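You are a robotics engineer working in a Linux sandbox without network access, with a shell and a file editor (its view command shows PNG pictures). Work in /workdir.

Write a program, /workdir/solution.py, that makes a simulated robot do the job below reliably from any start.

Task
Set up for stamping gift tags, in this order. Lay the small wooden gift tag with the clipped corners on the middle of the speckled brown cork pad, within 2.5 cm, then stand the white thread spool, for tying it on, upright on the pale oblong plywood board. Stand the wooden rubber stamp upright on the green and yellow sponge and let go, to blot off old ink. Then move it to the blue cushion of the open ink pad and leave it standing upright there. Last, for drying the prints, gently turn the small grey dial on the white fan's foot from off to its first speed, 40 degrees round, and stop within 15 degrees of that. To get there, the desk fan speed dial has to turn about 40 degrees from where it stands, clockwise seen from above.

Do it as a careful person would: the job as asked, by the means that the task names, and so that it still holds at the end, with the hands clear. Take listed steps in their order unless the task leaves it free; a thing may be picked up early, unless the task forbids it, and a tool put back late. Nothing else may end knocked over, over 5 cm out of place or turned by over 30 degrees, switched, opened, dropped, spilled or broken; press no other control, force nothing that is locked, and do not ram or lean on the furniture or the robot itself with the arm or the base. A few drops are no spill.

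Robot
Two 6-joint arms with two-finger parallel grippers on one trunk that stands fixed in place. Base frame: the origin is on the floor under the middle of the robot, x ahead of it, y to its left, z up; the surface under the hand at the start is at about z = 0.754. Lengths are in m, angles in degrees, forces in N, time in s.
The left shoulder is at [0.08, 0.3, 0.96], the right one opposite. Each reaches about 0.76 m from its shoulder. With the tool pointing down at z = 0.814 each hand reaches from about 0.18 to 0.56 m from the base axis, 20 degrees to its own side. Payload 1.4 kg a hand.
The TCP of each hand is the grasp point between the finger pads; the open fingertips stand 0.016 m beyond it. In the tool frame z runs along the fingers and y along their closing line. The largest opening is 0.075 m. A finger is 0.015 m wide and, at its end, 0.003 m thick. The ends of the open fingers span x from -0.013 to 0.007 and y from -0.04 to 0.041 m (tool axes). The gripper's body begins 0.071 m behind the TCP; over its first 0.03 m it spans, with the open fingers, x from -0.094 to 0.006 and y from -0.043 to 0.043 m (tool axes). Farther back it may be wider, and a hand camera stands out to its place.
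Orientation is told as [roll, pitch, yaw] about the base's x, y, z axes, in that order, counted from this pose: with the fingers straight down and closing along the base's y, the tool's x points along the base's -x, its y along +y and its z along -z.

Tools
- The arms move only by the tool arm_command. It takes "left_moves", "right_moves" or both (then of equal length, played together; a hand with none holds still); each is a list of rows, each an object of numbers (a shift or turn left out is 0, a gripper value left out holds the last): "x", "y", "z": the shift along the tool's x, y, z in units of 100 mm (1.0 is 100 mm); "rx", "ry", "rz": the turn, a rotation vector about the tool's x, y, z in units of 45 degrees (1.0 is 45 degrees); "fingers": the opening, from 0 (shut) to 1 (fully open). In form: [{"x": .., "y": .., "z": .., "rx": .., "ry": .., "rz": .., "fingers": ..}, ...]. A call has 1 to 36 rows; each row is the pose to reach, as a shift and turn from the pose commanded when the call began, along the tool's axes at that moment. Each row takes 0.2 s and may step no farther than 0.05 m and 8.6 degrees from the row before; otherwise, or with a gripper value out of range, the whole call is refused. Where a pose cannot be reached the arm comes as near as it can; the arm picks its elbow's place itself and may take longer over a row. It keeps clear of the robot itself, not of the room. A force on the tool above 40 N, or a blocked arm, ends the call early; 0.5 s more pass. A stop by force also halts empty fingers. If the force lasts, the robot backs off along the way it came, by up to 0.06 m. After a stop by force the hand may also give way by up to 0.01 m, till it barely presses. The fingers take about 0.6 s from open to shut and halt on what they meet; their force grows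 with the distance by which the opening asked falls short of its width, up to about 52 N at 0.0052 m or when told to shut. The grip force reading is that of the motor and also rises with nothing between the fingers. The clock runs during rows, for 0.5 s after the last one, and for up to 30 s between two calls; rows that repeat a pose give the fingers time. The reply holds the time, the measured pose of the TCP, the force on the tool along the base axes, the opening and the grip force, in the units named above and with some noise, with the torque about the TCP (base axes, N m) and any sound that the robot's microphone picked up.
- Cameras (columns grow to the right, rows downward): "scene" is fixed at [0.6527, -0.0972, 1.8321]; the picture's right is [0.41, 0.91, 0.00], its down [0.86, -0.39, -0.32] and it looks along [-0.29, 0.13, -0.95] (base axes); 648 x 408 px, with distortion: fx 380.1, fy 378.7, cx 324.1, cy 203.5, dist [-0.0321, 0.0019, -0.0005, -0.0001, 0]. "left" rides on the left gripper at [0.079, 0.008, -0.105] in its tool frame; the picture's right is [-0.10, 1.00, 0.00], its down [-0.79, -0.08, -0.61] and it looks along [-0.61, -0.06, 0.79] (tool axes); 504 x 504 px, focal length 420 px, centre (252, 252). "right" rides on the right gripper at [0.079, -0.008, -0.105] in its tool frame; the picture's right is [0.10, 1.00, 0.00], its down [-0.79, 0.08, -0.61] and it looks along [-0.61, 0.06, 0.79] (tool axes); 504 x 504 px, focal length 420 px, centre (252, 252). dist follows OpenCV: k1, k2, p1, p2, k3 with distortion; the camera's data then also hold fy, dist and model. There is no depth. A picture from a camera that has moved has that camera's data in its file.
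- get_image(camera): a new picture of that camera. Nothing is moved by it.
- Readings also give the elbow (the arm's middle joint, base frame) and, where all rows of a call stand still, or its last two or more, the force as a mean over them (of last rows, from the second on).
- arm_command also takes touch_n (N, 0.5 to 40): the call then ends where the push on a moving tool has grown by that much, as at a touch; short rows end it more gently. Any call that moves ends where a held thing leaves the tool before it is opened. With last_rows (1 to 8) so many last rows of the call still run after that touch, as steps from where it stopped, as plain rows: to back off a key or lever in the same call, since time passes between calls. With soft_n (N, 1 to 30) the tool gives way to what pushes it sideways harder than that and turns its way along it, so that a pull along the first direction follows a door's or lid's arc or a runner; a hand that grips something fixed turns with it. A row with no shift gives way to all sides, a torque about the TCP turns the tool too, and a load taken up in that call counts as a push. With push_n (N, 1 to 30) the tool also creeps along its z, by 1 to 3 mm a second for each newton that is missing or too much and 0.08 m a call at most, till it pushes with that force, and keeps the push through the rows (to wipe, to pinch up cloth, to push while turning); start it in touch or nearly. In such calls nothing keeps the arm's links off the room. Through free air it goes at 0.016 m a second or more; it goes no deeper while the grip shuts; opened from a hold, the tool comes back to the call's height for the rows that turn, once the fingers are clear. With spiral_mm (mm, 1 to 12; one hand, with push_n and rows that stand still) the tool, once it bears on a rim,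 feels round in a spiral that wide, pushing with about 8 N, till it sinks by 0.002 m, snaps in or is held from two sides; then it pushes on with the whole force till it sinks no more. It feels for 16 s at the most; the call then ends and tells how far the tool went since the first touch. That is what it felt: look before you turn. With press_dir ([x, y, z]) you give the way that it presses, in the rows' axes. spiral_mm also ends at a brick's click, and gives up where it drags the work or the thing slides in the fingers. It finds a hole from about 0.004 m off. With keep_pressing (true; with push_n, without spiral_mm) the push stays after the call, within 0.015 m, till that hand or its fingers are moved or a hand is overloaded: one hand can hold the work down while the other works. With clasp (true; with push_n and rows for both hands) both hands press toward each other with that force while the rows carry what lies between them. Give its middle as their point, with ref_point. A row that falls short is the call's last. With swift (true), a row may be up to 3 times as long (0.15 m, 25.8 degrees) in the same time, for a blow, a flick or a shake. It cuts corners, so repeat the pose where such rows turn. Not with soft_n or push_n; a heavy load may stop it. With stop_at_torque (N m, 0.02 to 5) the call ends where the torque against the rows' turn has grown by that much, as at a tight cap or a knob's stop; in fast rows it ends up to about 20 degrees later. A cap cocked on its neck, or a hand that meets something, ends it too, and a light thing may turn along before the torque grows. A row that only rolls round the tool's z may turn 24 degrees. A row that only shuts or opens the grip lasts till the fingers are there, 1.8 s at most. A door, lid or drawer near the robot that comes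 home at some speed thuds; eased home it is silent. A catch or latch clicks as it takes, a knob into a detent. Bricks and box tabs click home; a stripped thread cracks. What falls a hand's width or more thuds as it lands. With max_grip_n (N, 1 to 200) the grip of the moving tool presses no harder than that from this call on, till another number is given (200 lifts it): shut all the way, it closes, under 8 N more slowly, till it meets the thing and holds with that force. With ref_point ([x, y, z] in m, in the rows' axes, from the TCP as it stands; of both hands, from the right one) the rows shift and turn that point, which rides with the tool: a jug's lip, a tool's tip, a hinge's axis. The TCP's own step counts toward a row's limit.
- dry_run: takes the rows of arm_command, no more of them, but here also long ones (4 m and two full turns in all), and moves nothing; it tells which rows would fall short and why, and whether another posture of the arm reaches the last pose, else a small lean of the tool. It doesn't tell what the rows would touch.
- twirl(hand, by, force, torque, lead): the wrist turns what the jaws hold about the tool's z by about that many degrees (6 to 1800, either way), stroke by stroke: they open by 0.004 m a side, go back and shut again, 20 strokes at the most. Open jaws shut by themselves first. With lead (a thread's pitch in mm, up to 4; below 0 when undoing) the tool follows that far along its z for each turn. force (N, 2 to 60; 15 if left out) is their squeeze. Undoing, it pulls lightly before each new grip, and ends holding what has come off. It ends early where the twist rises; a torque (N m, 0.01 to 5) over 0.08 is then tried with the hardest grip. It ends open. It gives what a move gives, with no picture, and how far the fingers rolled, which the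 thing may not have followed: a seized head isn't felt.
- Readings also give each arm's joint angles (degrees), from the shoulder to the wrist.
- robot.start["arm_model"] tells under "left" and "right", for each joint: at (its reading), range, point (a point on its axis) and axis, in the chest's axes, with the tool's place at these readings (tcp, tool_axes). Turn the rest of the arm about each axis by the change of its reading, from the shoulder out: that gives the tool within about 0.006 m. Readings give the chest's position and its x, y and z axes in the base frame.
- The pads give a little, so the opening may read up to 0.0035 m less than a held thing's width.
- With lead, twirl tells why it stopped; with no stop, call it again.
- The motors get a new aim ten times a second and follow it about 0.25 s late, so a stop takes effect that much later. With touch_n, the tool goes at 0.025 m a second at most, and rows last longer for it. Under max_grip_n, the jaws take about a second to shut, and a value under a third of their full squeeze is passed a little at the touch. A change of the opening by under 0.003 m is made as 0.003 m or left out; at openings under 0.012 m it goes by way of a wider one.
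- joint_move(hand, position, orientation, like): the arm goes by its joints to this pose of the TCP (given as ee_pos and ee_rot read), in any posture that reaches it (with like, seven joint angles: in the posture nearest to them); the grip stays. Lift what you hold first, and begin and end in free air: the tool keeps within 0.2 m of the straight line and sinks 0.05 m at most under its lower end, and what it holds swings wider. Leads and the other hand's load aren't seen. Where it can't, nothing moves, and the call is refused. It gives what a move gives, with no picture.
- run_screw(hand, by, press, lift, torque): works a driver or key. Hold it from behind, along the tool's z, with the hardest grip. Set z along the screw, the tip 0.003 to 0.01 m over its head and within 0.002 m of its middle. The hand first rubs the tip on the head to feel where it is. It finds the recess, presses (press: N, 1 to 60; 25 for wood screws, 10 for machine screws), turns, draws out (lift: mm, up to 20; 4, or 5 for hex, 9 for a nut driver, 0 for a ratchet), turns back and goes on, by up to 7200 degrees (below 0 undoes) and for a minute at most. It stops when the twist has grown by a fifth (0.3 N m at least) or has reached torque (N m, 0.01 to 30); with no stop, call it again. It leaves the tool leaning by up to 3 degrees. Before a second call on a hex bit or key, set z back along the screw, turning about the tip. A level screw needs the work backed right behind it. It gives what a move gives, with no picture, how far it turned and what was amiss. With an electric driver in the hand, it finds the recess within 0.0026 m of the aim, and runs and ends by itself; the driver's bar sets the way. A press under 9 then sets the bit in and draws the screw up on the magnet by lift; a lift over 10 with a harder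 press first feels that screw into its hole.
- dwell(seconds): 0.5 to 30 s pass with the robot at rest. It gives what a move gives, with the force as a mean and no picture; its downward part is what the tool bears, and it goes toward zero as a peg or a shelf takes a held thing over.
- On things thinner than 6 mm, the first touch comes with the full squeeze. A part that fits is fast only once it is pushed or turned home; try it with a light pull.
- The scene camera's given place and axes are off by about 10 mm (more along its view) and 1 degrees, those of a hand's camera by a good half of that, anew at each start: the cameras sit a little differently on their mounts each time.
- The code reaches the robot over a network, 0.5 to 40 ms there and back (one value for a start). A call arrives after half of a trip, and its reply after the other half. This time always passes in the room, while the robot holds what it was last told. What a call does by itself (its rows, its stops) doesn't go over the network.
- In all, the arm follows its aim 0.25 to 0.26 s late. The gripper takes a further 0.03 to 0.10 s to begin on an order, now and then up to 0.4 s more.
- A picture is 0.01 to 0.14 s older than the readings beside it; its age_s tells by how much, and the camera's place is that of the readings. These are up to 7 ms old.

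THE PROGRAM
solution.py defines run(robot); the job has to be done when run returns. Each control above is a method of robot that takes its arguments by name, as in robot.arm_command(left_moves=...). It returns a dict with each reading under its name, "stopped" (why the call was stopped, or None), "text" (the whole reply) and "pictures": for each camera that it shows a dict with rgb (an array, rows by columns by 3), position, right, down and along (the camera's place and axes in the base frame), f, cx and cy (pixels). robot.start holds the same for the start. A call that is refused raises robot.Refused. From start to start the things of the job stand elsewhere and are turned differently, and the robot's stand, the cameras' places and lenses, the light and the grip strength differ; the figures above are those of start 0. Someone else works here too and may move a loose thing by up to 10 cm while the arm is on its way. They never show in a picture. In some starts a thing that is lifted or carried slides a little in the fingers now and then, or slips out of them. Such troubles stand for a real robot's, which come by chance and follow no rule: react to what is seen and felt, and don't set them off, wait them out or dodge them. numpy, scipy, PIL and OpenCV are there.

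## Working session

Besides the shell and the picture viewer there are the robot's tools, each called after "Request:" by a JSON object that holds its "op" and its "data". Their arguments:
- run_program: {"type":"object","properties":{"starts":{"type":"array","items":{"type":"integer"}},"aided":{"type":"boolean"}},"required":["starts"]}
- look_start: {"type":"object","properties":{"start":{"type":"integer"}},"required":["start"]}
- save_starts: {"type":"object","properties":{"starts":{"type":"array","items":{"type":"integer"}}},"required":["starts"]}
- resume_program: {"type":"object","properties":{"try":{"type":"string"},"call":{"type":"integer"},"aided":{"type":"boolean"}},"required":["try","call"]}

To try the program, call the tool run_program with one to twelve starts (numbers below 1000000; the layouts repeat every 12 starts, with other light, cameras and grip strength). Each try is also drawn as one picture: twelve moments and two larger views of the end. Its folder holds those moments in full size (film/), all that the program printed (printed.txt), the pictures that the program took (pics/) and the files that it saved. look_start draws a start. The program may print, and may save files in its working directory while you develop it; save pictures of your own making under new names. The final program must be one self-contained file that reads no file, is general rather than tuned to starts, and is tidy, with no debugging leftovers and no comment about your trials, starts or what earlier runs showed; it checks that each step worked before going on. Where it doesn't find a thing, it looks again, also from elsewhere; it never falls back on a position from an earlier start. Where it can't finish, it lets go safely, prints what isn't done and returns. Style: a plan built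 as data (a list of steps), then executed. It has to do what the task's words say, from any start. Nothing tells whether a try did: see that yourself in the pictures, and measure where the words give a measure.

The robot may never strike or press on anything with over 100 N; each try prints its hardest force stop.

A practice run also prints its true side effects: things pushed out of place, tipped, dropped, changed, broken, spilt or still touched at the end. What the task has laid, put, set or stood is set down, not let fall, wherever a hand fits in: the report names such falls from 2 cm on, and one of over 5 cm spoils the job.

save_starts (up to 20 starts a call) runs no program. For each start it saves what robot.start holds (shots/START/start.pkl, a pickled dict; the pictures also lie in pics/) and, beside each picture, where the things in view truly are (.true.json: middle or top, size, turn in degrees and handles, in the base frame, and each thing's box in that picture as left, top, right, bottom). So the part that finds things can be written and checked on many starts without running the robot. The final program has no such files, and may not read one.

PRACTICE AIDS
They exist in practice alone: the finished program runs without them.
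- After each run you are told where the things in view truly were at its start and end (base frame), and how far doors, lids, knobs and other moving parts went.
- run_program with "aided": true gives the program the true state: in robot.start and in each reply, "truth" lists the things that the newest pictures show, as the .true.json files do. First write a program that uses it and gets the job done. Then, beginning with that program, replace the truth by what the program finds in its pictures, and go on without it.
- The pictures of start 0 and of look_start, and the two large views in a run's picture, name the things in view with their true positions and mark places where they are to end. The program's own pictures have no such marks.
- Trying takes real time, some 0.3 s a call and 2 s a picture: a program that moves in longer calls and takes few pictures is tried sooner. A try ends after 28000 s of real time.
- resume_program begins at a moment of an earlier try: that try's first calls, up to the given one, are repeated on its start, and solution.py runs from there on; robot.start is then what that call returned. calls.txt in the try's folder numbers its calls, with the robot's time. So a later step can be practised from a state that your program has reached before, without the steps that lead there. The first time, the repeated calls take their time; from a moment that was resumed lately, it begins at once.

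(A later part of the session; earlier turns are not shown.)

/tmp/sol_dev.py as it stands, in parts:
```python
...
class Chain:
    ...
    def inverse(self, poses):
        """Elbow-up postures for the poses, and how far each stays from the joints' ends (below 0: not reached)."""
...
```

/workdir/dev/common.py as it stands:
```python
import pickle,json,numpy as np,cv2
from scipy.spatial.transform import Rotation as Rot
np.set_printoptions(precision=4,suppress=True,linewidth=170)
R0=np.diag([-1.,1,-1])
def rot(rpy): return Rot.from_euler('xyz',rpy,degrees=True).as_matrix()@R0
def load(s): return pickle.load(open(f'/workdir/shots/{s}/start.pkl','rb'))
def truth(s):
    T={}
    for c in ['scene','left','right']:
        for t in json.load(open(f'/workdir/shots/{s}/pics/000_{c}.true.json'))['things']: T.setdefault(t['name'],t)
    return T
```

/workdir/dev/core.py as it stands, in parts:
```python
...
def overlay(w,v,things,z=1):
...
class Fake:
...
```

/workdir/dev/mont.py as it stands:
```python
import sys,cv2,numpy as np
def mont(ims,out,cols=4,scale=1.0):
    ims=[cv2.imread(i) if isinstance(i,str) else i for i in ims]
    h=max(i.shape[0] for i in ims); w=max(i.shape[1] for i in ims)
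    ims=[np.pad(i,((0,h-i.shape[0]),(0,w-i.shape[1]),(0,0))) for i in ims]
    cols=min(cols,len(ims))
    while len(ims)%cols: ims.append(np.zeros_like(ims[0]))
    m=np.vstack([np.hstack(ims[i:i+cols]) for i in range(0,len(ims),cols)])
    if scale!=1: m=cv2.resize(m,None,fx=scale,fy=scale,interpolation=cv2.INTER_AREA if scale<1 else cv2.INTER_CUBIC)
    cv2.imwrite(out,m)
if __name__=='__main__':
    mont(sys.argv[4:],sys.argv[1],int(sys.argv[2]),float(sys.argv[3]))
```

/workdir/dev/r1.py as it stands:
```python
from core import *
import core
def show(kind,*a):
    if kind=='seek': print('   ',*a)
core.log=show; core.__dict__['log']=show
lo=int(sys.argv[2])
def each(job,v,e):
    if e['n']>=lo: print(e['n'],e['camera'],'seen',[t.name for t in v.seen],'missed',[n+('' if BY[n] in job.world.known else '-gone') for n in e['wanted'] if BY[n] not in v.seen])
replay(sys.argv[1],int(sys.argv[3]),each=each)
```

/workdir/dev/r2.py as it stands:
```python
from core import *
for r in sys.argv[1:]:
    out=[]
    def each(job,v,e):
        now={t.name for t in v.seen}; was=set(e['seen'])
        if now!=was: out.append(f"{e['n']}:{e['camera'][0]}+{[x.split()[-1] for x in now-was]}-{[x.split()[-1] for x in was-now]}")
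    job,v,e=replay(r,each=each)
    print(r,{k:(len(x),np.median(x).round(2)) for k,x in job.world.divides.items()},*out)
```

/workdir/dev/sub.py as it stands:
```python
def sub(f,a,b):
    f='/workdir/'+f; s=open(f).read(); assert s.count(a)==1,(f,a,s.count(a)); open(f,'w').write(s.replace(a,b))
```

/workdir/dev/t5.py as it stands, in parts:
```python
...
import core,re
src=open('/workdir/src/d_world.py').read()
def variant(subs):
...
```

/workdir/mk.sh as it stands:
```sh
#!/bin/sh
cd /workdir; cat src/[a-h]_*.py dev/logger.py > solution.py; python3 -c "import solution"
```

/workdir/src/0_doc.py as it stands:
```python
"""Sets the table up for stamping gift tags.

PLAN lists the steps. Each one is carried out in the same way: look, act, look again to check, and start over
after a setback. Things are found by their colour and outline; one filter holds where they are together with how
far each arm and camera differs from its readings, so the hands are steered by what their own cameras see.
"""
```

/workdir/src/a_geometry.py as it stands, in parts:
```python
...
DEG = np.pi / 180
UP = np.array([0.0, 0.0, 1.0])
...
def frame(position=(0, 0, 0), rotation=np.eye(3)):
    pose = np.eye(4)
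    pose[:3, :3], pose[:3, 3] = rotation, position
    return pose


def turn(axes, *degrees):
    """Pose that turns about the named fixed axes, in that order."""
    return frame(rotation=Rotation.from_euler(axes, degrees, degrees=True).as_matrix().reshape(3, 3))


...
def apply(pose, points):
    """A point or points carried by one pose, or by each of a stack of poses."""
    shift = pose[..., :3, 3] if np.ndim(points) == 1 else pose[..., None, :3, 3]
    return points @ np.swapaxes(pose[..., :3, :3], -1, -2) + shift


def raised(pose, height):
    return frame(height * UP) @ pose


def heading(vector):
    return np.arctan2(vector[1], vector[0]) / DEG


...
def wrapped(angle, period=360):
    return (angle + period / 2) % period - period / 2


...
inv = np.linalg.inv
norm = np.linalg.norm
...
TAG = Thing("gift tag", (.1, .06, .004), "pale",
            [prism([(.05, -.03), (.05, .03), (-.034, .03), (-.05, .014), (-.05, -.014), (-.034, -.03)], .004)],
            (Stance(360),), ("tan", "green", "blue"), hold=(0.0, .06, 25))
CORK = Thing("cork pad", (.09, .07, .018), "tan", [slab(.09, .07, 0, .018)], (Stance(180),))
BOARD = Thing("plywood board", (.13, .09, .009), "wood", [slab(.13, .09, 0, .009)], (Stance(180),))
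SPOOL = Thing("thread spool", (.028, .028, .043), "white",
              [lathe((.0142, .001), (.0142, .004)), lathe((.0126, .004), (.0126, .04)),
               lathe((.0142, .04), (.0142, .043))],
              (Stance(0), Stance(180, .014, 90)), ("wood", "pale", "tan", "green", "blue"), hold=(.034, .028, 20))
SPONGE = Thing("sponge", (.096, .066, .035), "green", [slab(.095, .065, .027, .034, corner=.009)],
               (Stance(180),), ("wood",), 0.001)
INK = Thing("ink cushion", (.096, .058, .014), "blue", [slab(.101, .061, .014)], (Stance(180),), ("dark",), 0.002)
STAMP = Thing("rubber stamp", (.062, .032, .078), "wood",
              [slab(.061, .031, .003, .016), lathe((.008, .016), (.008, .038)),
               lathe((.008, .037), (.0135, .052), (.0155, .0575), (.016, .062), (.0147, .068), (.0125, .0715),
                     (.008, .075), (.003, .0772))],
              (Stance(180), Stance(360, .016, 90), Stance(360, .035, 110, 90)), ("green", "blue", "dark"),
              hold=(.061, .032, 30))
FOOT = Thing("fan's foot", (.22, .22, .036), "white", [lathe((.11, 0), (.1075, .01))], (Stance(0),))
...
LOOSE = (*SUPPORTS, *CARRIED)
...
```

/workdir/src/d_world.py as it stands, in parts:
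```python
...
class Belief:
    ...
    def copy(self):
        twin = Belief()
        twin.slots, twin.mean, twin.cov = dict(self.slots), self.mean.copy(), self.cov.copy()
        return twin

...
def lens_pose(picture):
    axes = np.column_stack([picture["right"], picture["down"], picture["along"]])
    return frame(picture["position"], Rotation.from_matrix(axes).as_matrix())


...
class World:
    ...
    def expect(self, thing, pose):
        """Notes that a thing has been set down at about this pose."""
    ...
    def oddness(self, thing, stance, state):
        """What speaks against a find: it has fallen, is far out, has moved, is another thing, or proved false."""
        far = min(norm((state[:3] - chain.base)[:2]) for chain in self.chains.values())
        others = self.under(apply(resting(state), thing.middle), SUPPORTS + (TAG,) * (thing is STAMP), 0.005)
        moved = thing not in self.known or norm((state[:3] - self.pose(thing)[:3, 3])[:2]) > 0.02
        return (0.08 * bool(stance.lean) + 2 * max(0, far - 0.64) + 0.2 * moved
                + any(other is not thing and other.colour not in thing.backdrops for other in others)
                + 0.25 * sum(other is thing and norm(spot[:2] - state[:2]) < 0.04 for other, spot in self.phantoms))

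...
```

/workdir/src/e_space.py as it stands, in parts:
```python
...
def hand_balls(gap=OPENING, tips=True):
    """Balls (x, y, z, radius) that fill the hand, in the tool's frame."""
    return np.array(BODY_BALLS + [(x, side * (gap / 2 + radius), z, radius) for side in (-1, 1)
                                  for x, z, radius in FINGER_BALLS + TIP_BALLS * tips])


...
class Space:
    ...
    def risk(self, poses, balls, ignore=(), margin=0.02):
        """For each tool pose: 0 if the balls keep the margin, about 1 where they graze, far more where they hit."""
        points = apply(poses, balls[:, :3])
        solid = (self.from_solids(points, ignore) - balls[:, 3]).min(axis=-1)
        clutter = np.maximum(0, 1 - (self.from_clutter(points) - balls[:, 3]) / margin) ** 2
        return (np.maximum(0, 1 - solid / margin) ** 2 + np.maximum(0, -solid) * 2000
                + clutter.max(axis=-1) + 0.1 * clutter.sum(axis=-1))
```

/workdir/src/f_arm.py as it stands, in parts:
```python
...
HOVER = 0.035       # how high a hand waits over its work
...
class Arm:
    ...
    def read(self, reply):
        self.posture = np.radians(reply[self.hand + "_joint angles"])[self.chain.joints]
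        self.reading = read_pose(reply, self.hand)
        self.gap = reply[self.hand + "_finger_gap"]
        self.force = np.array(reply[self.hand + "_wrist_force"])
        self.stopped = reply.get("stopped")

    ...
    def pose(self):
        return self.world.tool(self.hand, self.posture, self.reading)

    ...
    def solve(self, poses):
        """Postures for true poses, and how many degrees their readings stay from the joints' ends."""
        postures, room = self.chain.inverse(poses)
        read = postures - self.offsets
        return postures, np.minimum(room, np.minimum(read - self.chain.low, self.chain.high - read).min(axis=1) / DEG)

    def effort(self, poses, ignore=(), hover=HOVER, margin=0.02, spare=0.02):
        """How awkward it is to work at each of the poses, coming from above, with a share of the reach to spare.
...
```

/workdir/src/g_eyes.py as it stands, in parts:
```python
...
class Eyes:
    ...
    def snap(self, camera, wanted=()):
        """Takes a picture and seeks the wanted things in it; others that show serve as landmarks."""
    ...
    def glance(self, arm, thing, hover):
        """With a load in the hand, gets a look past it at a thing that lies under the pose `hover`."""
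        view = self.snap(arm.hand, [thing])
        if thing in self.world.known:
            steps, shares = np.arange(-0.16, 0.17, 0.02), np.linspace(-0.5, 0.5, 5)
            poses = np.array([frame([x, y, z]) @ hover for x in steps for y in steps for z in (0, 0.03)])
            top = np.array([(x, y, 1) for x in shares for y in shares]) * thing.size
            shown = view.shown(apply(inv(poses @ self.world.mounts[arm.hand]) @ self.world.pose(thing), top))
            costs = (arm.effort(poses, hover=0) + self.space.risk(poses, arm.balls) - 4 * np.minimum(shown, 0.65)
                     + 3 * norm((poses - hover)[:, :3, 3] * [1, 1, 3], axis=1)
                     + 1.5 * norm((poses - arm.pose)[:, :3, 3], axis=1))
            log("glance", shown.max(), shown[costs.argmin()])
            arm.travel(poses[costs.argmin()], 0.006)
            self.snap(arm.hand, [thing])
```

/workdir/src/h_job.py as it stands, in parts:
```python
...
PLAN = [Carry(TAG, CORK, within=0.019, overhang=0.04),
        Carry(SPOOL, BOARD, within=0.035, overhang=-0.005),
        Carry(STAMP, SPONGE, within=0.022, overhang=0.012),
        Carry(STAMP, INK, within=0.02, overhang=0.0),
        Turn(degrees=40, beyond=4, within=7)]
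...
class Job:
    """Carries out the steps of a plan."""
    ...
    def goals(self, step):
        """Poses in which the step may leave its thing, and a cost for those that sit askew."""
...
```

Request:
{"op": "run_program", "data": {"starts": [107], "aided": true}}

```text
start 107: the program ran to its end; ended at 322 s after 193 calls; force stops 0; side effects: none; picture: runs/035_start107/film.png
truly, at the start (base frame, m): plywood gift tag middle [0.409, 0.138, 0.762], turned -90.0 degrees; cork pad middle [0.432, 0.291, 0.769], turned -173.0 degrees; thread spool middle [0.335, 0.27, 0.781], turned -138.0 degrees; plywood base board middle [0.564, 0.273, 0.764], turned 92.0 degrees; rubber stamp middle [0.349, -0.172, 0.799], turned 108.0 degrees; sponge middle [0.309, -0.043, 0.776]; ink top [0.576, 0.105, 0.774], turned 92.0 degrees; desk fan speed dial middle [0.665, -0.18, 0.807], turned to 0.0 degrees (shut 0.0, open 120.0); ice-cream stick middle [0.519, 0.455, 0.806], turned -65.0 degrees; rough wood block middle [0.512, 0.478, 0.782], turned -77.0 degrees; ink pad middle [0.54, 0.104, 0.768], turned 92.0 degrees; hot glue gun middle [0.515, -0.054, 0.81], turned 142.0 degrees; desk fan vanes middle [0.693, -0.18, 1.025], turned to 0.0 degrees (shut 0.0, open 180.0); desk fan middle [0.735, -0.18, 0.959], turned -90.0 degrees; marker pen middle [0.745, 0.29, 0.769], turned -104.0 degrees; art brush middle [0.68, -0.56, 0.865], turned -80.0 degrees
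truly, at the end (base frame, m): plywood gift tag middle [0.433, 0.292, 0.78], turned 7.0 degrees; cork pad middle [0.432, 0.291, 0.769], turned -173.0 degrees; thread spool middle [0.564, 0.274, 0.79], turned -45.0 degrees; plywood base board middle [0.564, 0.273, 0.764], turned 92.0 degrees; rubber stamp middle [0.58, 0.108, 0.813], turned -86.0 degrees; sponge middle [0.309, -0.043, 0.776]; ink top [0.576, 0.105, 0.774], turned 92.0 degrees; desk fan speed dial middle [0.665, -0.18, 0.807], turned to 43.1 degrees (shut 0.0, open 120.0); ice-cream stick middle [0.519, 0.455, 0.806], turned -65.0 degrees; rough wood block middle [0.512, 0.478, 0.782], turned -77.0 degrees; art brush middle [0.68, -0.56, 0.865], turned -80.0 degrees; chequered paper vanes middle [0.53, 0.865, 0.769], its own corners [[0.421, 0.916, 0.765], [0.479, 0.756, 0.764], [0.536, 0.862, 0.765], [0.581, 0.974, 0.764]], 79% lying open; chequered pinwheel hub middle [0.53, 0.865, 0.763], turned to 0.0 degrees (shut 0.0, open 360.0)
truly, parts that move: desk fan speed dial turns from 0 (shut) to 120 (open) degrees: 0 at the start, 0 to 43.1 on the way, 43.1 at the end; desk fan vanes turns from 0 (shut) to 180 (open) degrees: 0 at the start, 0 to 34638.7 on the way, 34638.7 at the end; glue gun trigger slides from 0 (shut) to 12 (open) mm: -0 at the start, -0 to -0 on the way, -0 at the end; glue gun switch slides from 0 (shut) to 8 (open) mm: 0 at the start, 0 to 0 on the way, 0 at the end; chequered pinwheel hub turns from 0 (shut) to 360 (open) degrees: 0 at the start, 0 to 0 on the way, 0 at the end
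Done: put the gift tag on the cork pad.
Done: put the thread spool on the plywood board.
Done: put the rubber stamp on the sponge.
Done: put the rubber stamp on the ink cushion.
Done: turn the speed dial by 40 degrees.
```

```bash
cd /workdir; ls runs/034_start107/pics | grep png | tail -n 14 | tr '\n' ' '; grep -E "choose|halted" runs/035_start107/trace.txt; python3 - <<'E'
import glob,cv2,numpy as np,json
f=sorted(glob.glob('runs/034_start107/pics/*.png'))[-10:]
ims=[]
for x in f:
    im=cv2.resize(cv2.imread(x),(280,280)); cv2.putText(im,x.split('/')[-1][:-4],(3,18),0,.6,(255,255,255),2); ims.append(im)
cv2.imwrite('v/a.png',np.vstack([np.hstack(ims[:5]),np.hstack(ims[5:])]))
E
```

```text
112_right.png 114_right.png 118_right.png 125_right.png 127_right.png 129_right.png 147_right.png 153_left.png 156_left.png 160_left.png 167_left.png 169_left.png 183_left.png 185_left.png [20 7s] choose 1.36 left put (0.417,0.292,0.795 az8 t-10)
[26 8s] choose 1.1 left put (0.409,0.291,0.793 az7 t30)
[52 12s] choose 0.0 left put (0.551,0.269,0.803 az92 t0)
[58 14s] choose 0.0 left put (0.550,0.270,0.803 az92 t0)
[80 20s] choose 0.09 right put (0.298,-0.048,0.855 az128 t0)
[87 24s] choose 0.09 right put (0.297,-0.045,0.854 az129 t0)
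[108 27s] choose 0.09 left put (0.559,0.108,0.831 az-16 t25)
[115 30s] choose 0.09 left put (0.559,0.105,0.831 az14 t25)
```

View /workdir/v/a.png

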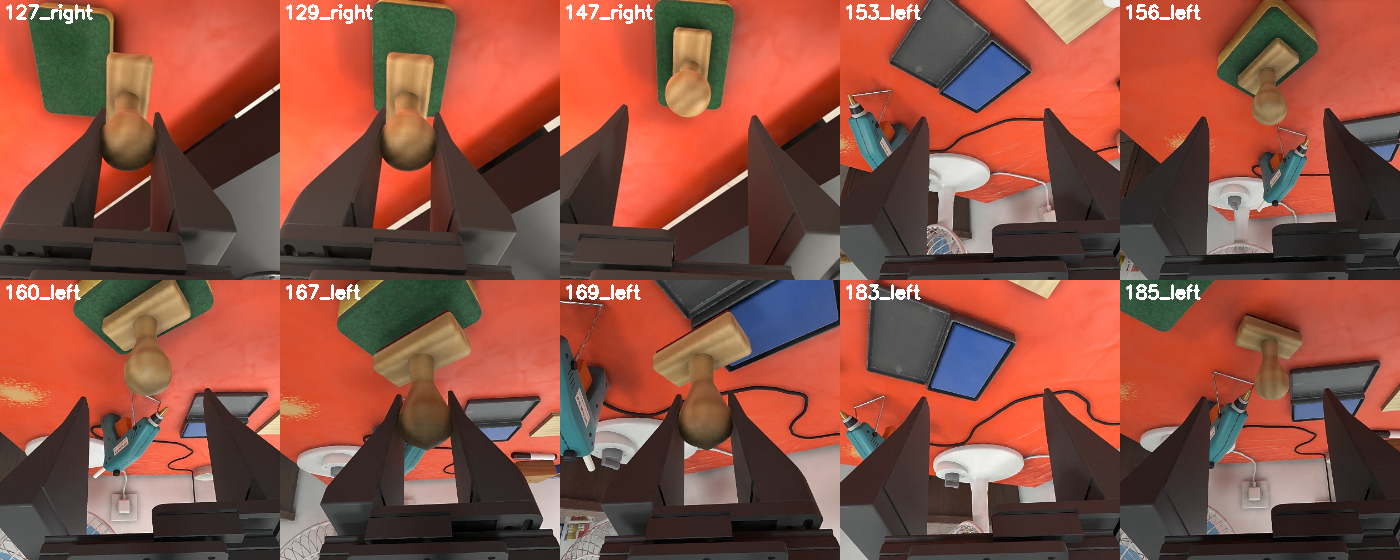

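Request:
{"op": "save_starts", "data": {"starts": [107]}}

```text
shots/107: start.pkl, pics/000_scene.true.json, pics/000_right.true.json, pics/000_left.true.json
```

```bash
cd /workdir; ls runs/034_start107/pics | grep png | tr '\n' ' '; cat runs/034_start107/pics/169_left.json; cat runs/034_start107/printed.txt
```

```text
000_left.png 000_right.png 000_scene.png 004_scene.png 007_right.png 009_right.png 011_right.png 014_right.png 018_left.png 020_left.png 023_left.png 025_left.png 029_left.png 033_left.png 037_left.png 049_left.png 053_left.png 058_left.png 070_left.png 074_left.png 077_left.png 079_left.png 086_left.png 090_left.png 092_left.png 105_left.png 112_right.png 114_right.png 118_right.png 125_right.png 127_right.png 129_right.png 147_right.png 153_left.png 156_left.png 160_left.png 167_left.png 169_left.png 183_left.png 185_left.png {"position": [0.426, 0.1069, 0.928], "right": [0.4469, 0.8939, 0.0354], "down": [0.3394, -0.2059, 0.9178], "along": [0.8277, -0.3981, -0.3955], "f": 419.6, "cx": 252.0, "cy": 252.0, "age_s": 0.05}Done: put the gift tag on the cork pad.
Done: put the thread spool on the plywood board.
Done: put the rubber stamp on the sponge.
Setback: the rubber stamp can't be set down as it is held.
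```

```bash
cd /workdir/dev; cat > p107.py <<'E'
import os; os.environ['KEEP']='1'
from core import *
import core,json
def show(kind,*a):
    if kind in('seek',) and N>150: print('   ',*a)
core.__dict__['log']=show
st=pickle.load(open('/workdir/shots/107/start.pkl','rb')); f=Fake(st); job=Job(f); w=job.world
HELD={49:TAG,53:TAG,58:TAG,86:SPOOL,90:SPOOL,92:SPOOL,125:STAMP,127:STAMP,129:STAMP,167:STAMP,169:STAMP}
WANT={29:[CORK],33:[TAG],37:[TAG],70:[CORK,TAG],74:[BOARD],77:[SPOOL],79:[SPOOL],105:[BOARD,SPOOL],112:[SPONGE],114:[STAMP],118:[STAMP],147:[SPONGE,STAMP],153:[INK],156:[SPONGE,STAMP],160:[STAMP],183:[INK],185:[STAMP]}
ONTO={TAG:CORK,SPOOL:BOARD,STAMP:SPONGE}
for p in sorted(glob.glob('/workdir/runs/034_start107/pics/*.png'))[3:]:
    N=int(os.path.basename(p)[:3]); cam=os.path.basename(p)[4:-4]
    j=json.load(open(p[:-4]+'.json')) if os.path.exists(p[:-4]+'.json') else {k:v for k,v in st['pictures'][cam].items()}
    f.lens=dict(j,rgb=cv2.imread(p)[...,::-1].copy()); wanted=[t for t in (*LOOSE,FOOT) if t not in w.known and (t is not FOOT or cam!='scene')] if N<26 else WANT.get(N)
    if cam!='scene':
        a=job.arms[cam]; a.reading=lens_pose(j)@inv(w.mounts[cam]); a.posture=a.chain.inverse(a.reading)[0][0]
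        h=HELD.get(N)
        if h and not a.held:
            ht=h.hold[0]; P=a.pose.copy(); P[:3,3]=apply(w.pose(h),ht*UP)+P[:3,:3]@[.004,0,0]
            if h is TAG: P[2,3]+=.015
            a.grip=inv(w.pose(h))@P; w.known.discard(h)
        if a.held and not h: w.expect(a.held,frame(apply(w.pose(ONTO[a.held]),ONTO[a.held].size[2]*UP))@turn('z',last))
        a.held=h; a.gap=h.hold[1]-.002 if h else .075
        if h: wanted=[ONTO[h] if N<150 else INK]; last=heading((a.pose@inv(a.grip))[:,0])
    v=job.eyes.snap(cam,wanted)
    print(N,[t.name.split()[-1] for t in v.seen],'missed',[t.name for t in wanted if t not in v.seen])
    if N>150: print('     ink',w.belief[INK].round(3),INK in w.known)
    if N in(167,169):
        g,c=job.goals(PLAN[3]); P=g@a.grip; print(a.effort(P,spare=0).round(2),a.solve(P)[1].round(),P[:,2,1].round(2),job.space.risk(P,hand_balls(tips=False)).round(1),job.space.risk(raised(P,HOVER),hand_balls(tips=False)).round(1))
    if N==169: cv2.imwrite('/workdir/v/a.png',overlay(w,v,[INK])); break
E
python3 p107.py
```

```text
4 ['sponge', 'stamp', 'pad', 'cushion', 'tag', 'spool', 'board'] missed []
7 ['stamp'] missed ["fan's foot"]
9 ['board'] missed ["fan's foot"]
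11 ['pad', 'cushion', 'board'] missed ["fan's foot"]
14 ['foot'] missed []
18 ['cushion', 'spool'] missed []
20 ['sponge', 'stamp'] missed []
23 ['board'] missed []
25 [] missed []
29 ['pad'] missed []
33 ['pad', 'tag'] missed []
37 ['tag'] missed []
49 [] missed ['cork pad']
53 ['pad'] missed []
58 [] missed ['cork pad']
70 ['pad', 'tag'] missed []
74 ['board'] missed []
77 ['pad', 'tag', 'spool'] missed []
79 ['pad', 'tag', 'spool'] missed []
86 [] missed ['plywood board']
90 ['board'] missed []
92 ['board'] missed []
105 ['board', 'spool'] missed []
112 ['sponge'] missed []
114 ['sponge', 'stamp'] missed []
118 ['sponge', 'stamp'] missed []
125 [] missed ['sponge']
127 ['sponge'] missed []
129 ['sponge'] missed []
147 ['sponge', 'stamp'] missed []
153 ['cushion'] missed []
     ink [ 0.564  0.106 -0.002  1.629 -0.017 -0.028 -0.   ] True
156 ['sponge', 'stamp'] missed []
     ink [ 0.564  0.105 -0.002  1.627 -0.017 -0.028 -0.   ] True
160 ['stamp'] missed []
     ink [ 0.564  0.105 -0.002  1.627 -0.017 -0.028 -0.   ] True
    ink cushion 0.0 0.68 0.66 0
167 ['cushion'] missed []
     ink [ 0.574  0.122  0.     0.029  0.006 -0.011  0.   ] True
[inf inf inf inf inf inf] [-1. -1. -1. -1. -1. -1.] [0.03 0.03 0.03 0.03 0.03 0.03] [0. 0. 0. 0. 0. 0.] [0. 0. 0. 0. 0. 0.]
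    ink cushion 0.0 0.56 0.78 0
169 ['cushion'] missed []
     ink [ 0.563  0.103 -0.     1.618  0.007  0.005  0.   ] True
[0.05 0.05  inf  inf  inf 0.08] [48. 48. -5. -5. -1. 47.] [0.03 0.03 0.03 0.03 0.03 0.03] [0. 0. 0. 0. 0. 0.] [0. 0. 0. 0. 0. 0.]
```

View /workdir/v/a.png

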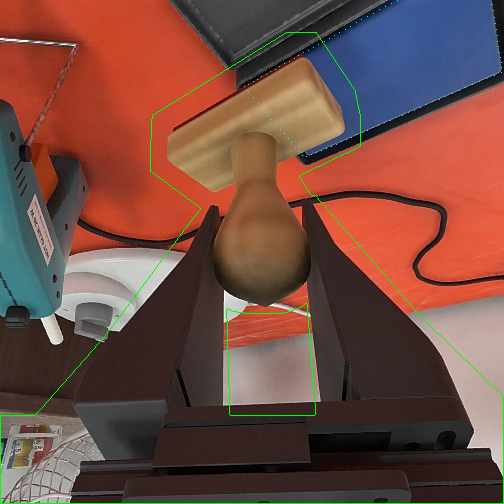

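```bash
cd /workdir/dev; python3 - <<'E'
from sub import sub
sub('src/d_world.py','''        moved = thing not in self.known or norm((state[:3] - self.pose(thing)[:3, 3])[:2]) > 0.02
''','''        change = state - self.belief[thing]
        moved = thing not in self.known or norm(change[:2]) > 0.02 or abs(wrapped(change[3] / DEG, stance.period or 1)) > 20
''')
sub('src/d_world.py','''        moved = thing not in self.known or norm(change[:2]) > 0.02 or abs(wrapped(change[3] / DEG, stance.period or 1)) > 20
''','''        turned = stance.period and abs(wrapped(change[3] / DEG, stance.period)) > 20
        moved = thing not in self.known or turned or norm(change[:2]) > 0.02
''')
s=open('/workdir/src/g_eyes.py').read()
a=s.index("        view = self.snap(arm.hand, [thing])\n        if thing in self.world.known:")
body=s[a:].split('\n')[2:]
s=s[:a]+"        view = self.snap(arm.hand)\n"+'\n'.join(l[4:] if l.startswith('    ') else l for l in body)
open('/workdir/src/g_eyes.py','w').write(s)
E
tail -n 16 ../src/g_eyes.py; python3 p107.py | tail -n 7; python3 r2.py 029_start41 029_start58 028_start40 028_start43 027_start38 027_start37 027_start36 | cut -c1-250
```

```text
        self.world.forget(thing)
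        raise Setback(f"the {thing.name} doesn't show from close by")

    def glance(self, arm, thing, hover):
        """With a load in the hand, gets a look past it at a thing that lies under the pose `hover`."""
        view = self.snap(arm.hand)
        steps, shares = np.arange(-0.16, 0.17, 0.02), np.linspace(-0.5, 0.5, 5)
        poses = np.array([frame([x, y, z]) @ hover for x in steps for y in steps for z in (0, 0.03)])
        top = np.array([(x, y, 1) for x in shares for y in shares]) * thing.size
        shown = view.shown(apply(inv(poses @ self.world.mounts[arm.hand]) @ self.world.pose(thing), top))
        costs = (arm.effort(poses, hover=0) + self.space.risk(poses, arm.balls) - 4 * np.minimum(shown, 0.65)
                 + 3 * norm((poses - hover)[:, :3, 3] * [1, 1, 3], axis=1)
                 + 1.5 * norm((poses - arm.pose)[:, :3, 3], axis=1))
        log("glance", shown.max(), shown[costs.argmin()])
        arm.travel(poses[costs.argmin()], 0.006)
        self.snap(arm.hand, [thing])
167 [] missed ['ink cushion']
     ink [ 0.564  0.105 -0.002  1.627 -0.017 -0.028 -0.   ] True
[0.05 0.05  inf  inf  inf 0.1 ] [49. 48. -5. -5. -1. 48.] [0.03 0.03 0.03 0.03 0.03 0.03] [0.  0.  0.  0.  0.  0.1] [0. 0. 0. 0. 0. 0.]
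    ink cushion 0.0 0.76 0.78 0
169 ['cushion'] missed []
     ink [ 0.563  0.103 -0.     1.618  0.008  0.005  0.   ] True
[0.05 0.05  inf  inf  inf 0.08] [48. 48. -5. -5. -1. 47.] [0.03 0.03 0.03 0.03 0.03 0.03] [0. 0. 0. 0. 0. 0.] [0. 0. 0. 0. 0. 0.]
029_start41 {'left': (12, np.float64(1.62)), 'right': (6, np.float64(1.38)), 'scene': (7, np.float64(1.39))}
029_start58 {'left': (7, np.float64(1.42)), 'right': (3, np.float64(1.46)), 'scene': (5, np.float64(1.39))}
028_start40 {'left': (12, np.float64(1.35)), 'right': (6, np.float64(1.41)), 'scene': (5, np.float64(1.42))}
028_start43 {'left': (8, np.float64(1.37)), 'right': (5, np.float64(1.42)), 'scene': (7, np.float64(1.36))}
027_start38 {'left': (11, np.float64(1.42)), 'right': (4, np.float64(1.46)), 'scene': (9, np.float64(1.42))} 7:r+['tag']-[]
027_start37 {'left': (8, np.float64(1.37)), 'right': (5, np.float64(1.42)), 'scene': (7, np.float64(1.42))}
027_start36 {'left': (12, np.float64(1.41)), 'right': (4, np.float64(1.43)), 'scene': (7, np.float64(1.42))} 49:l+[]-['pad'] 52:l+[]-['tag']
```

```bash
cd /workdir/dev; python3 r1.py 027_start36 44 56 | tail -n 14; grep -E "^\[(4[4-9]|5[0-6]) " ../runs/027_start36/trace.txt | cut -c1-170; cd ..; sh mk.sh
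```

```text
    rubber stamp 0.0 0.68 0.47 0.0
    fan's foot 0.0 0.59 0.85 0.0
    fan's foot 0.0 0.57 0.85 0.0
    gift tag 0.0 0.61 0.67 0.0
    gift tag 0.0 0.6 0.84 0.0
46 left seen ['cork pad'] missed []
    gift tag 0.0 0.61 0.54 0
    gift tag 0.0 0.61 0.65 0.2617993877991494
49 left seen ['gift tag'] missed []
    gift tag 0.0 0.62 0.51 0.2617993877991494
52 left seen [] missed ['gift tag']
    gift tag 0.0 0.59 0.89 0.2617993877991494
    gift tag 0.0 0.48 0.92 0.2617993877991494
55 left seen ['cork pad', 'gift tag'] missed []
[46 9s] left (0.411,0.271,0.839 az-104 t-1)  pad*:5,0
[49 10s] seek gift tag 0.0 0.89 0.56 0
[49 10s] left (0.442,0.249,0.858 az73 t-1)  pad:4,1 tag*(lean0/25):6,6
[49 10s] holds put the gift tag on the cork pad [-0.0102 -0.0386  0.0003] 0.999999895687377 0.04229820439968604
[49 10s] choose inf
[49 11s] halted inf
[52 11s] seek gift tag 0.0 0.83 0.52 0.2617993877991494
[52 11s] left (0.449,0.259,0.841 az-106 t0)  tag*(lean22/25):2,-3
[52 12s] choose 0.65 left put (0.410,0.264,0.794 az81 t30)
[55 12s] left (0.437,0.235,0.859 az62 t9)  pad*:4,2 tag*(lean23/25):3,-0
[55 12s] holds put the gift tag on the cork pad [-0.0173 -0.0363  0.0209] 0.9210305572777909 0.038018294313728065
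[55 12s] choose 0.78 left put (0.410,0.271,0.796 az-99 t-20)
```

```bash
cd /workdir && ls && cat mk.sh mkfinal.sh && wc -l src/*.py && free -m
```

```text
dev
mk.sh
mkfinal.sh
mkx.sh
pics
runs
shots
solution.py
src
start0
v
#!/bin/sh
cd /workdir; cat src/[a-h]_*.py dev/logger.py > solution.py; python3 -c "import solution"
#!/bin/sh
cd /workdir; cat src/0_doc.py src/[a-h]_*.py | grep -v -E '^\s*log\(' > solution.py; python3 -c "import solution"; rm -rf __pycache__
    6 src/0_doc.py
  139 src/a_geometry.py
   56 src/b_kinematics.py
  150 src/c_colours.py
  363 src/d_world.py
  101 src/e_space.py
  199 src/f_arm.py
  144 src/g_eyes.py
  365 src/h_job.py
 1523 total
               total        used        free      shared  buff/cache   available
Mem:            3984         343        3179          13         692        3641
Swap:              0           0           0
```

```bash
cd /workdir && cat src/0_doc.py src/a_*.py src/b_*.py
```

```text
"""Sets the table up for stamping gift tags.

PLAN lists the steps. Each one is carried out in the same way: look, act, look again to check, and start over
after a setback. Things are found by their colour and outline; one filter holds where they are together with how
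far each arm and camera differs from its readings, so the hands are steered by what their own cameras see.
"""
from dataclasses import dataclass, field

import cv2
import numpy as np
from scipy import ndimage
from scipy.spatial.transform import Rotation

DEG = np.pi / 180
UP = np.array([0.0, 0.0, 1.0])


# ---------------------------------------------------------------- geometry

def frame(position=(0, 0, 0), rotation=np.eye(3)):
    pose = np.eye(4)
    pose[:3, :3], pose[:3, 3] = rotation, position
    return pose


def turn(axes, *degrees):
    """Pose that turns about the named fixed axes, in that order."""
    return frame(rotation=Rotation.from_euler(axes, degrees, degrees=True).as_matrix().reshape(3, 3))


def twist(six):
    """Pose from a shift and a rotation vector."""
    return frame(six[:3], Rotation.from_rotvec(six[3:]).as_matrix())


def untwist(pose):
    return np.r_[pose[:3, 3], Rotation.from_matrix(pose[:3, :3]).as_rotvec()]


def apply(pose, points):
    """A point or points carried by one pose, or by each of a stack of poses."""
    shift = pose[..., :3, 3] if np.ndim(points) == 1 else pose[..., None, :3, 3]
    return points @ np.swapaxes(pose[..., :3, :3], -1, -2) + shift


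def raised(pose, height):
    return frame(height * UP) @ pose


def heading(vector):
    return np.arctan2(vector[1], vector[0]) / DEG


def angle_between(poses, pose):
    """Degrees by which each of the poses is turned from another."""
    return np.arccos(np.clip(((poses[..., :3, :3] * pose[:3, :3]).sum(axis=(-1, -2)) - 1) / 2, -1, 1)) / DEG


def lies(pose):
    """Whether a thing at this pose has fallen over."""
    return pose[..., 2, 2] < 0.8


def wrapped(angle, period=360):
    return (angle + period / 2) % period - period / 2


def aim(position, azimuth, tilt=0.0, roll=0.0):
    """Tool pose: fingers down, then leant by `tilt` so that they point toward `azimuth`."""
    return frame(position) @ turn("zyz", roll, -tilt, azimuth) @ turn("y", 180)


inv = np.linalg.inv
norm = np.linalg.norm


# ---------------------------------------------------------------- shapes

def prism(outline, *heights):
    return np.array([[x, y, z] for x, y in outline for z in heights])


def slab(length, width, *heights, corner=0.0):
    arc = np.linspace(0, np.pi / 2, 5 if corner else 1)
    return prism([(i * (length / 2 - corner + corner * np.cos(a)), j * (width / 2 - corner + corner * np.sin(a)))
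                  for i in (-1, 1) for j in (-1, 1) for a in arc], *heights)


def lathe(*profile):
    """Round body from (radius, height) pairs."""
    around = np.linspace(0, 2 * np.pi, 32, endpoint=False)
    return np.array([[r * np.cos(a), r * np.sin(a), z] for r, z in profile for a in around])


@dataclass(frozen=True)
class Stance:
    """A way in which a thing can rest."""
    period: int             # turn after which it looks the same; 0 if round
    height: float = 0.0     # of the middle of its foot over what it rests on
    lean: float = 0.0
    spin: float = 0.0


@dataclass(eq=False)
class Thing:
    """What a thing looks like. Its frame stands in the middle of its foot, x along its length."""
    name: str
    size: tuple             # length, width, height
    colour: str
    parts: list             # convex parts that show this colour
    stances: tuple          # upright comes first
    backdrops: tuple = ()   # colours, besides the table's, that it may be seen against
    give: float = 0.0003    # how unsure its height and level are
    hold: tuple = None      # height at which the fingers take it, its width there, and their force

    def __post_init__(self):
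        self.points = np.vstack(self.parts)
        self.middle = (self.points.min(axis=0) + self.points.max(axis=0)) / 2


TAG = Thing("gift tag", (.1, .06, .004), "pale",
            [prism([(.05, -.03), (.05, .03), (-.034, .03), (-.05, .014), (-.05, -.014), (-.034, -.03)], .004)],
            (Stance(360),), ("tan", "green", "blue"), hold=(0.0, .06, 25))
CORK = Thing("cork pad", (.09, .07, .018), "tan", [slab(.09, .07, 0, .018)], (Stance(180),))
BOARD = Thing("plywood board", (.13, .09, .009), "wood", [slab(.13, .09, 0, .009)], (Stance(180),))
SPOOL = Thing("thread spool", (.028, .028, .043), "white",
              [lathe((.0142, .001), (.0142, .004)), lathe((.0126, .004), (.0126, .04)),
               lathe((.0142, .04), (.0142, .043))],
              (Stance(0), Stance(180, .014, 90)), ("wood", "pale", "tan", "green", "blue"), hold=(.034, .028, 20))
SPONGE = Thing("sponge", (.096, .066, .035), "green", [slab(.095, .065, .027, .034, corner=.009)],
               (Stance(180),), ("wood",), 0.001)
INK = Thing("ink cushion", (.096, .058, .014), "blue", [slab(.101, .061, .014)], (Stance(180),), ("dark",), 0.002)
STAMP = Thing("rubber stamp", (.062, .032, .078), "wood",
              [slab(.061, .031, .003, .016), lathe((.008, .016), (.008, .038)),
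               lathe((.008, .037), (.0135, .052), (.0155, .0575), (.016, .062), (.0147, .068), (.0125, .0715),
                     (.008, .075), (.003, .0772))],
              (Stance(180), Stance(360, .016, 90), Stance(360, .035, 110, 90)), ("green", "blue", "dark"),
              hold=(.061, .032, 30))
FOOT = Thing("fan's foot", (.22, .22, .036), "white", [lathe((.11, 0), (.1075, .01))], (Stance(0),))
DIAL = Thing("speed dial", (.031, .031, .024), "grey",
             [lathe((.0162, 0), (.0149, .014)), slab(.029, .0085, .014, .0252)], (Stance(180, .035),), ("light",),
             hold=(.0125, .031, 30))
SUPPORTS, CARRIED = (SPONGE, INK, BOARD, CORK), (TAG, SPOOL, STAMP)
LOOSE = (*SUPPORTS, *CARRIED)
THINGS = (*LOOSE, FOOT, DIAL)


# ---------------------------------------------------------------- kinematics

class Chain:
    """One arm's kinematics; every method takes a stack of postures (radians) or poses."""

    def __init__(self, start, hand):
        model = start["arm_model"][hand]
        chest = frame(start["chest position"], np.array(start["chest axes"]).T)
        self.joints = [k for k, (low, high) in enumerate(model["range"]) if high > low]
        self.zero = np.array(model["at"])[self.joints] * DEG
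        self.low, self.high = np.array(model["range"])[self.joints].T * DEG
        axes = np.array(model["axis"])[self.joints] @ chest[:3, :3].T
        self.axes = axes / norm(axes, axis=1, keepdims=True)
        self.points = apply(chest, np.array(model["point"])[self.joints])
        self.tool = chest @ frame(model["tcp"], Rotation.from_matrix(np.array(model["tool_axes"]).T).as_matrix())
        self.base = self.points[0]

    def links(self, q):
        """How each link is displaced from the model's posture."""
        q = np.atleast_2d(q)
        turns = Rotation.from_rotvec(((q - self.zero)[..., None] * self.axes).reshape(-1, 3)).as_matrix()
        links = np.zeros((len(q), 6, 4, 4))
        links[..., :3, :3], links[..., 3, 3] = turns.reshape(-1, 6, 3, 3), 1
        links[..., :3, 3] = self.points - np.einsum("nkij,kj->nki", links[..., :3, :3], self.points)
        for k in range(1, 6):
            links[:, k] = links[:, k - 1] @ links[:, k]
        return links

    def forward(self, q):
        poses = self.links(q)[:, 5] @ self.tool
        return poses if np.ndim(q) == 2 else poses[0]

    def inverse(self, poses):
        """Elbow-up postures for the poses, and how far each stays from the joints' ends (below 0: not reached)."""
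        poses = np.reshape(poses, (-1, 4, 4))
        wrist = apply(poses, apply(inv(self.tool), self.points[5:]))[:, 0] - self.base
        azimuth = np.arctan2(wrist[:, 1], wrist[:, 0])
        spin = np.arctan2(poses[:, 1, 1], poses[:, 0, 1]) - np.pi / 2 - azimuth
        q = np.tile(np.radians([0.0, 30, 90, 40, 90, 0]), (len(poses), 1))
        q[:, 0] = azimuth * np.sign(self.axes[0, 2])
        q[:, 5] = wrapped(spin, 2 * np.pi) * np.sign(self.axes[5, 2])
        for _ in range(25):
            links = self.links(q)
            tool = links[:, 5] @ self.tool
            axes = np.einsum("nkij,kj->nki", links[..., :3, :3], self.axes)
            points = np.einsum("nkij,kj->nki", links[..., :3, :3], self.points) + links[..., :3, 3]
            miss = np.c_[poses[:, :3, 3] - tool[:, :3, 3],
                         0.2 * Rotation.from_matrix(poses[:, :3, :3] @ np.swapaxes(tool[:, :3, :3], 1, 2)).as_rotvec()]
            jacobian = np.concatenate([np.cross(axes, tool[:, None, :3, 3] - points), 0.2 * axes], axis=2)
            step = np.linalg.solve(jacobian @ np.swapaxes(jacobian, 1, 2) + 1e-5 * np.eye(6),
                                   jacobian @ miss[..., None])[..., 0]
            q = np.clip(q + step / np.maximum(1, np.abs(step).max(axis=1, keepdims=True) / 0.4), self.low, self.high)
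        room = np.minimum(q - self.low, self.high - q).min(axis=1) / DEG
        return q, np.where(norm(miss, axis=1) < 3e-4, room, -1.0)
```

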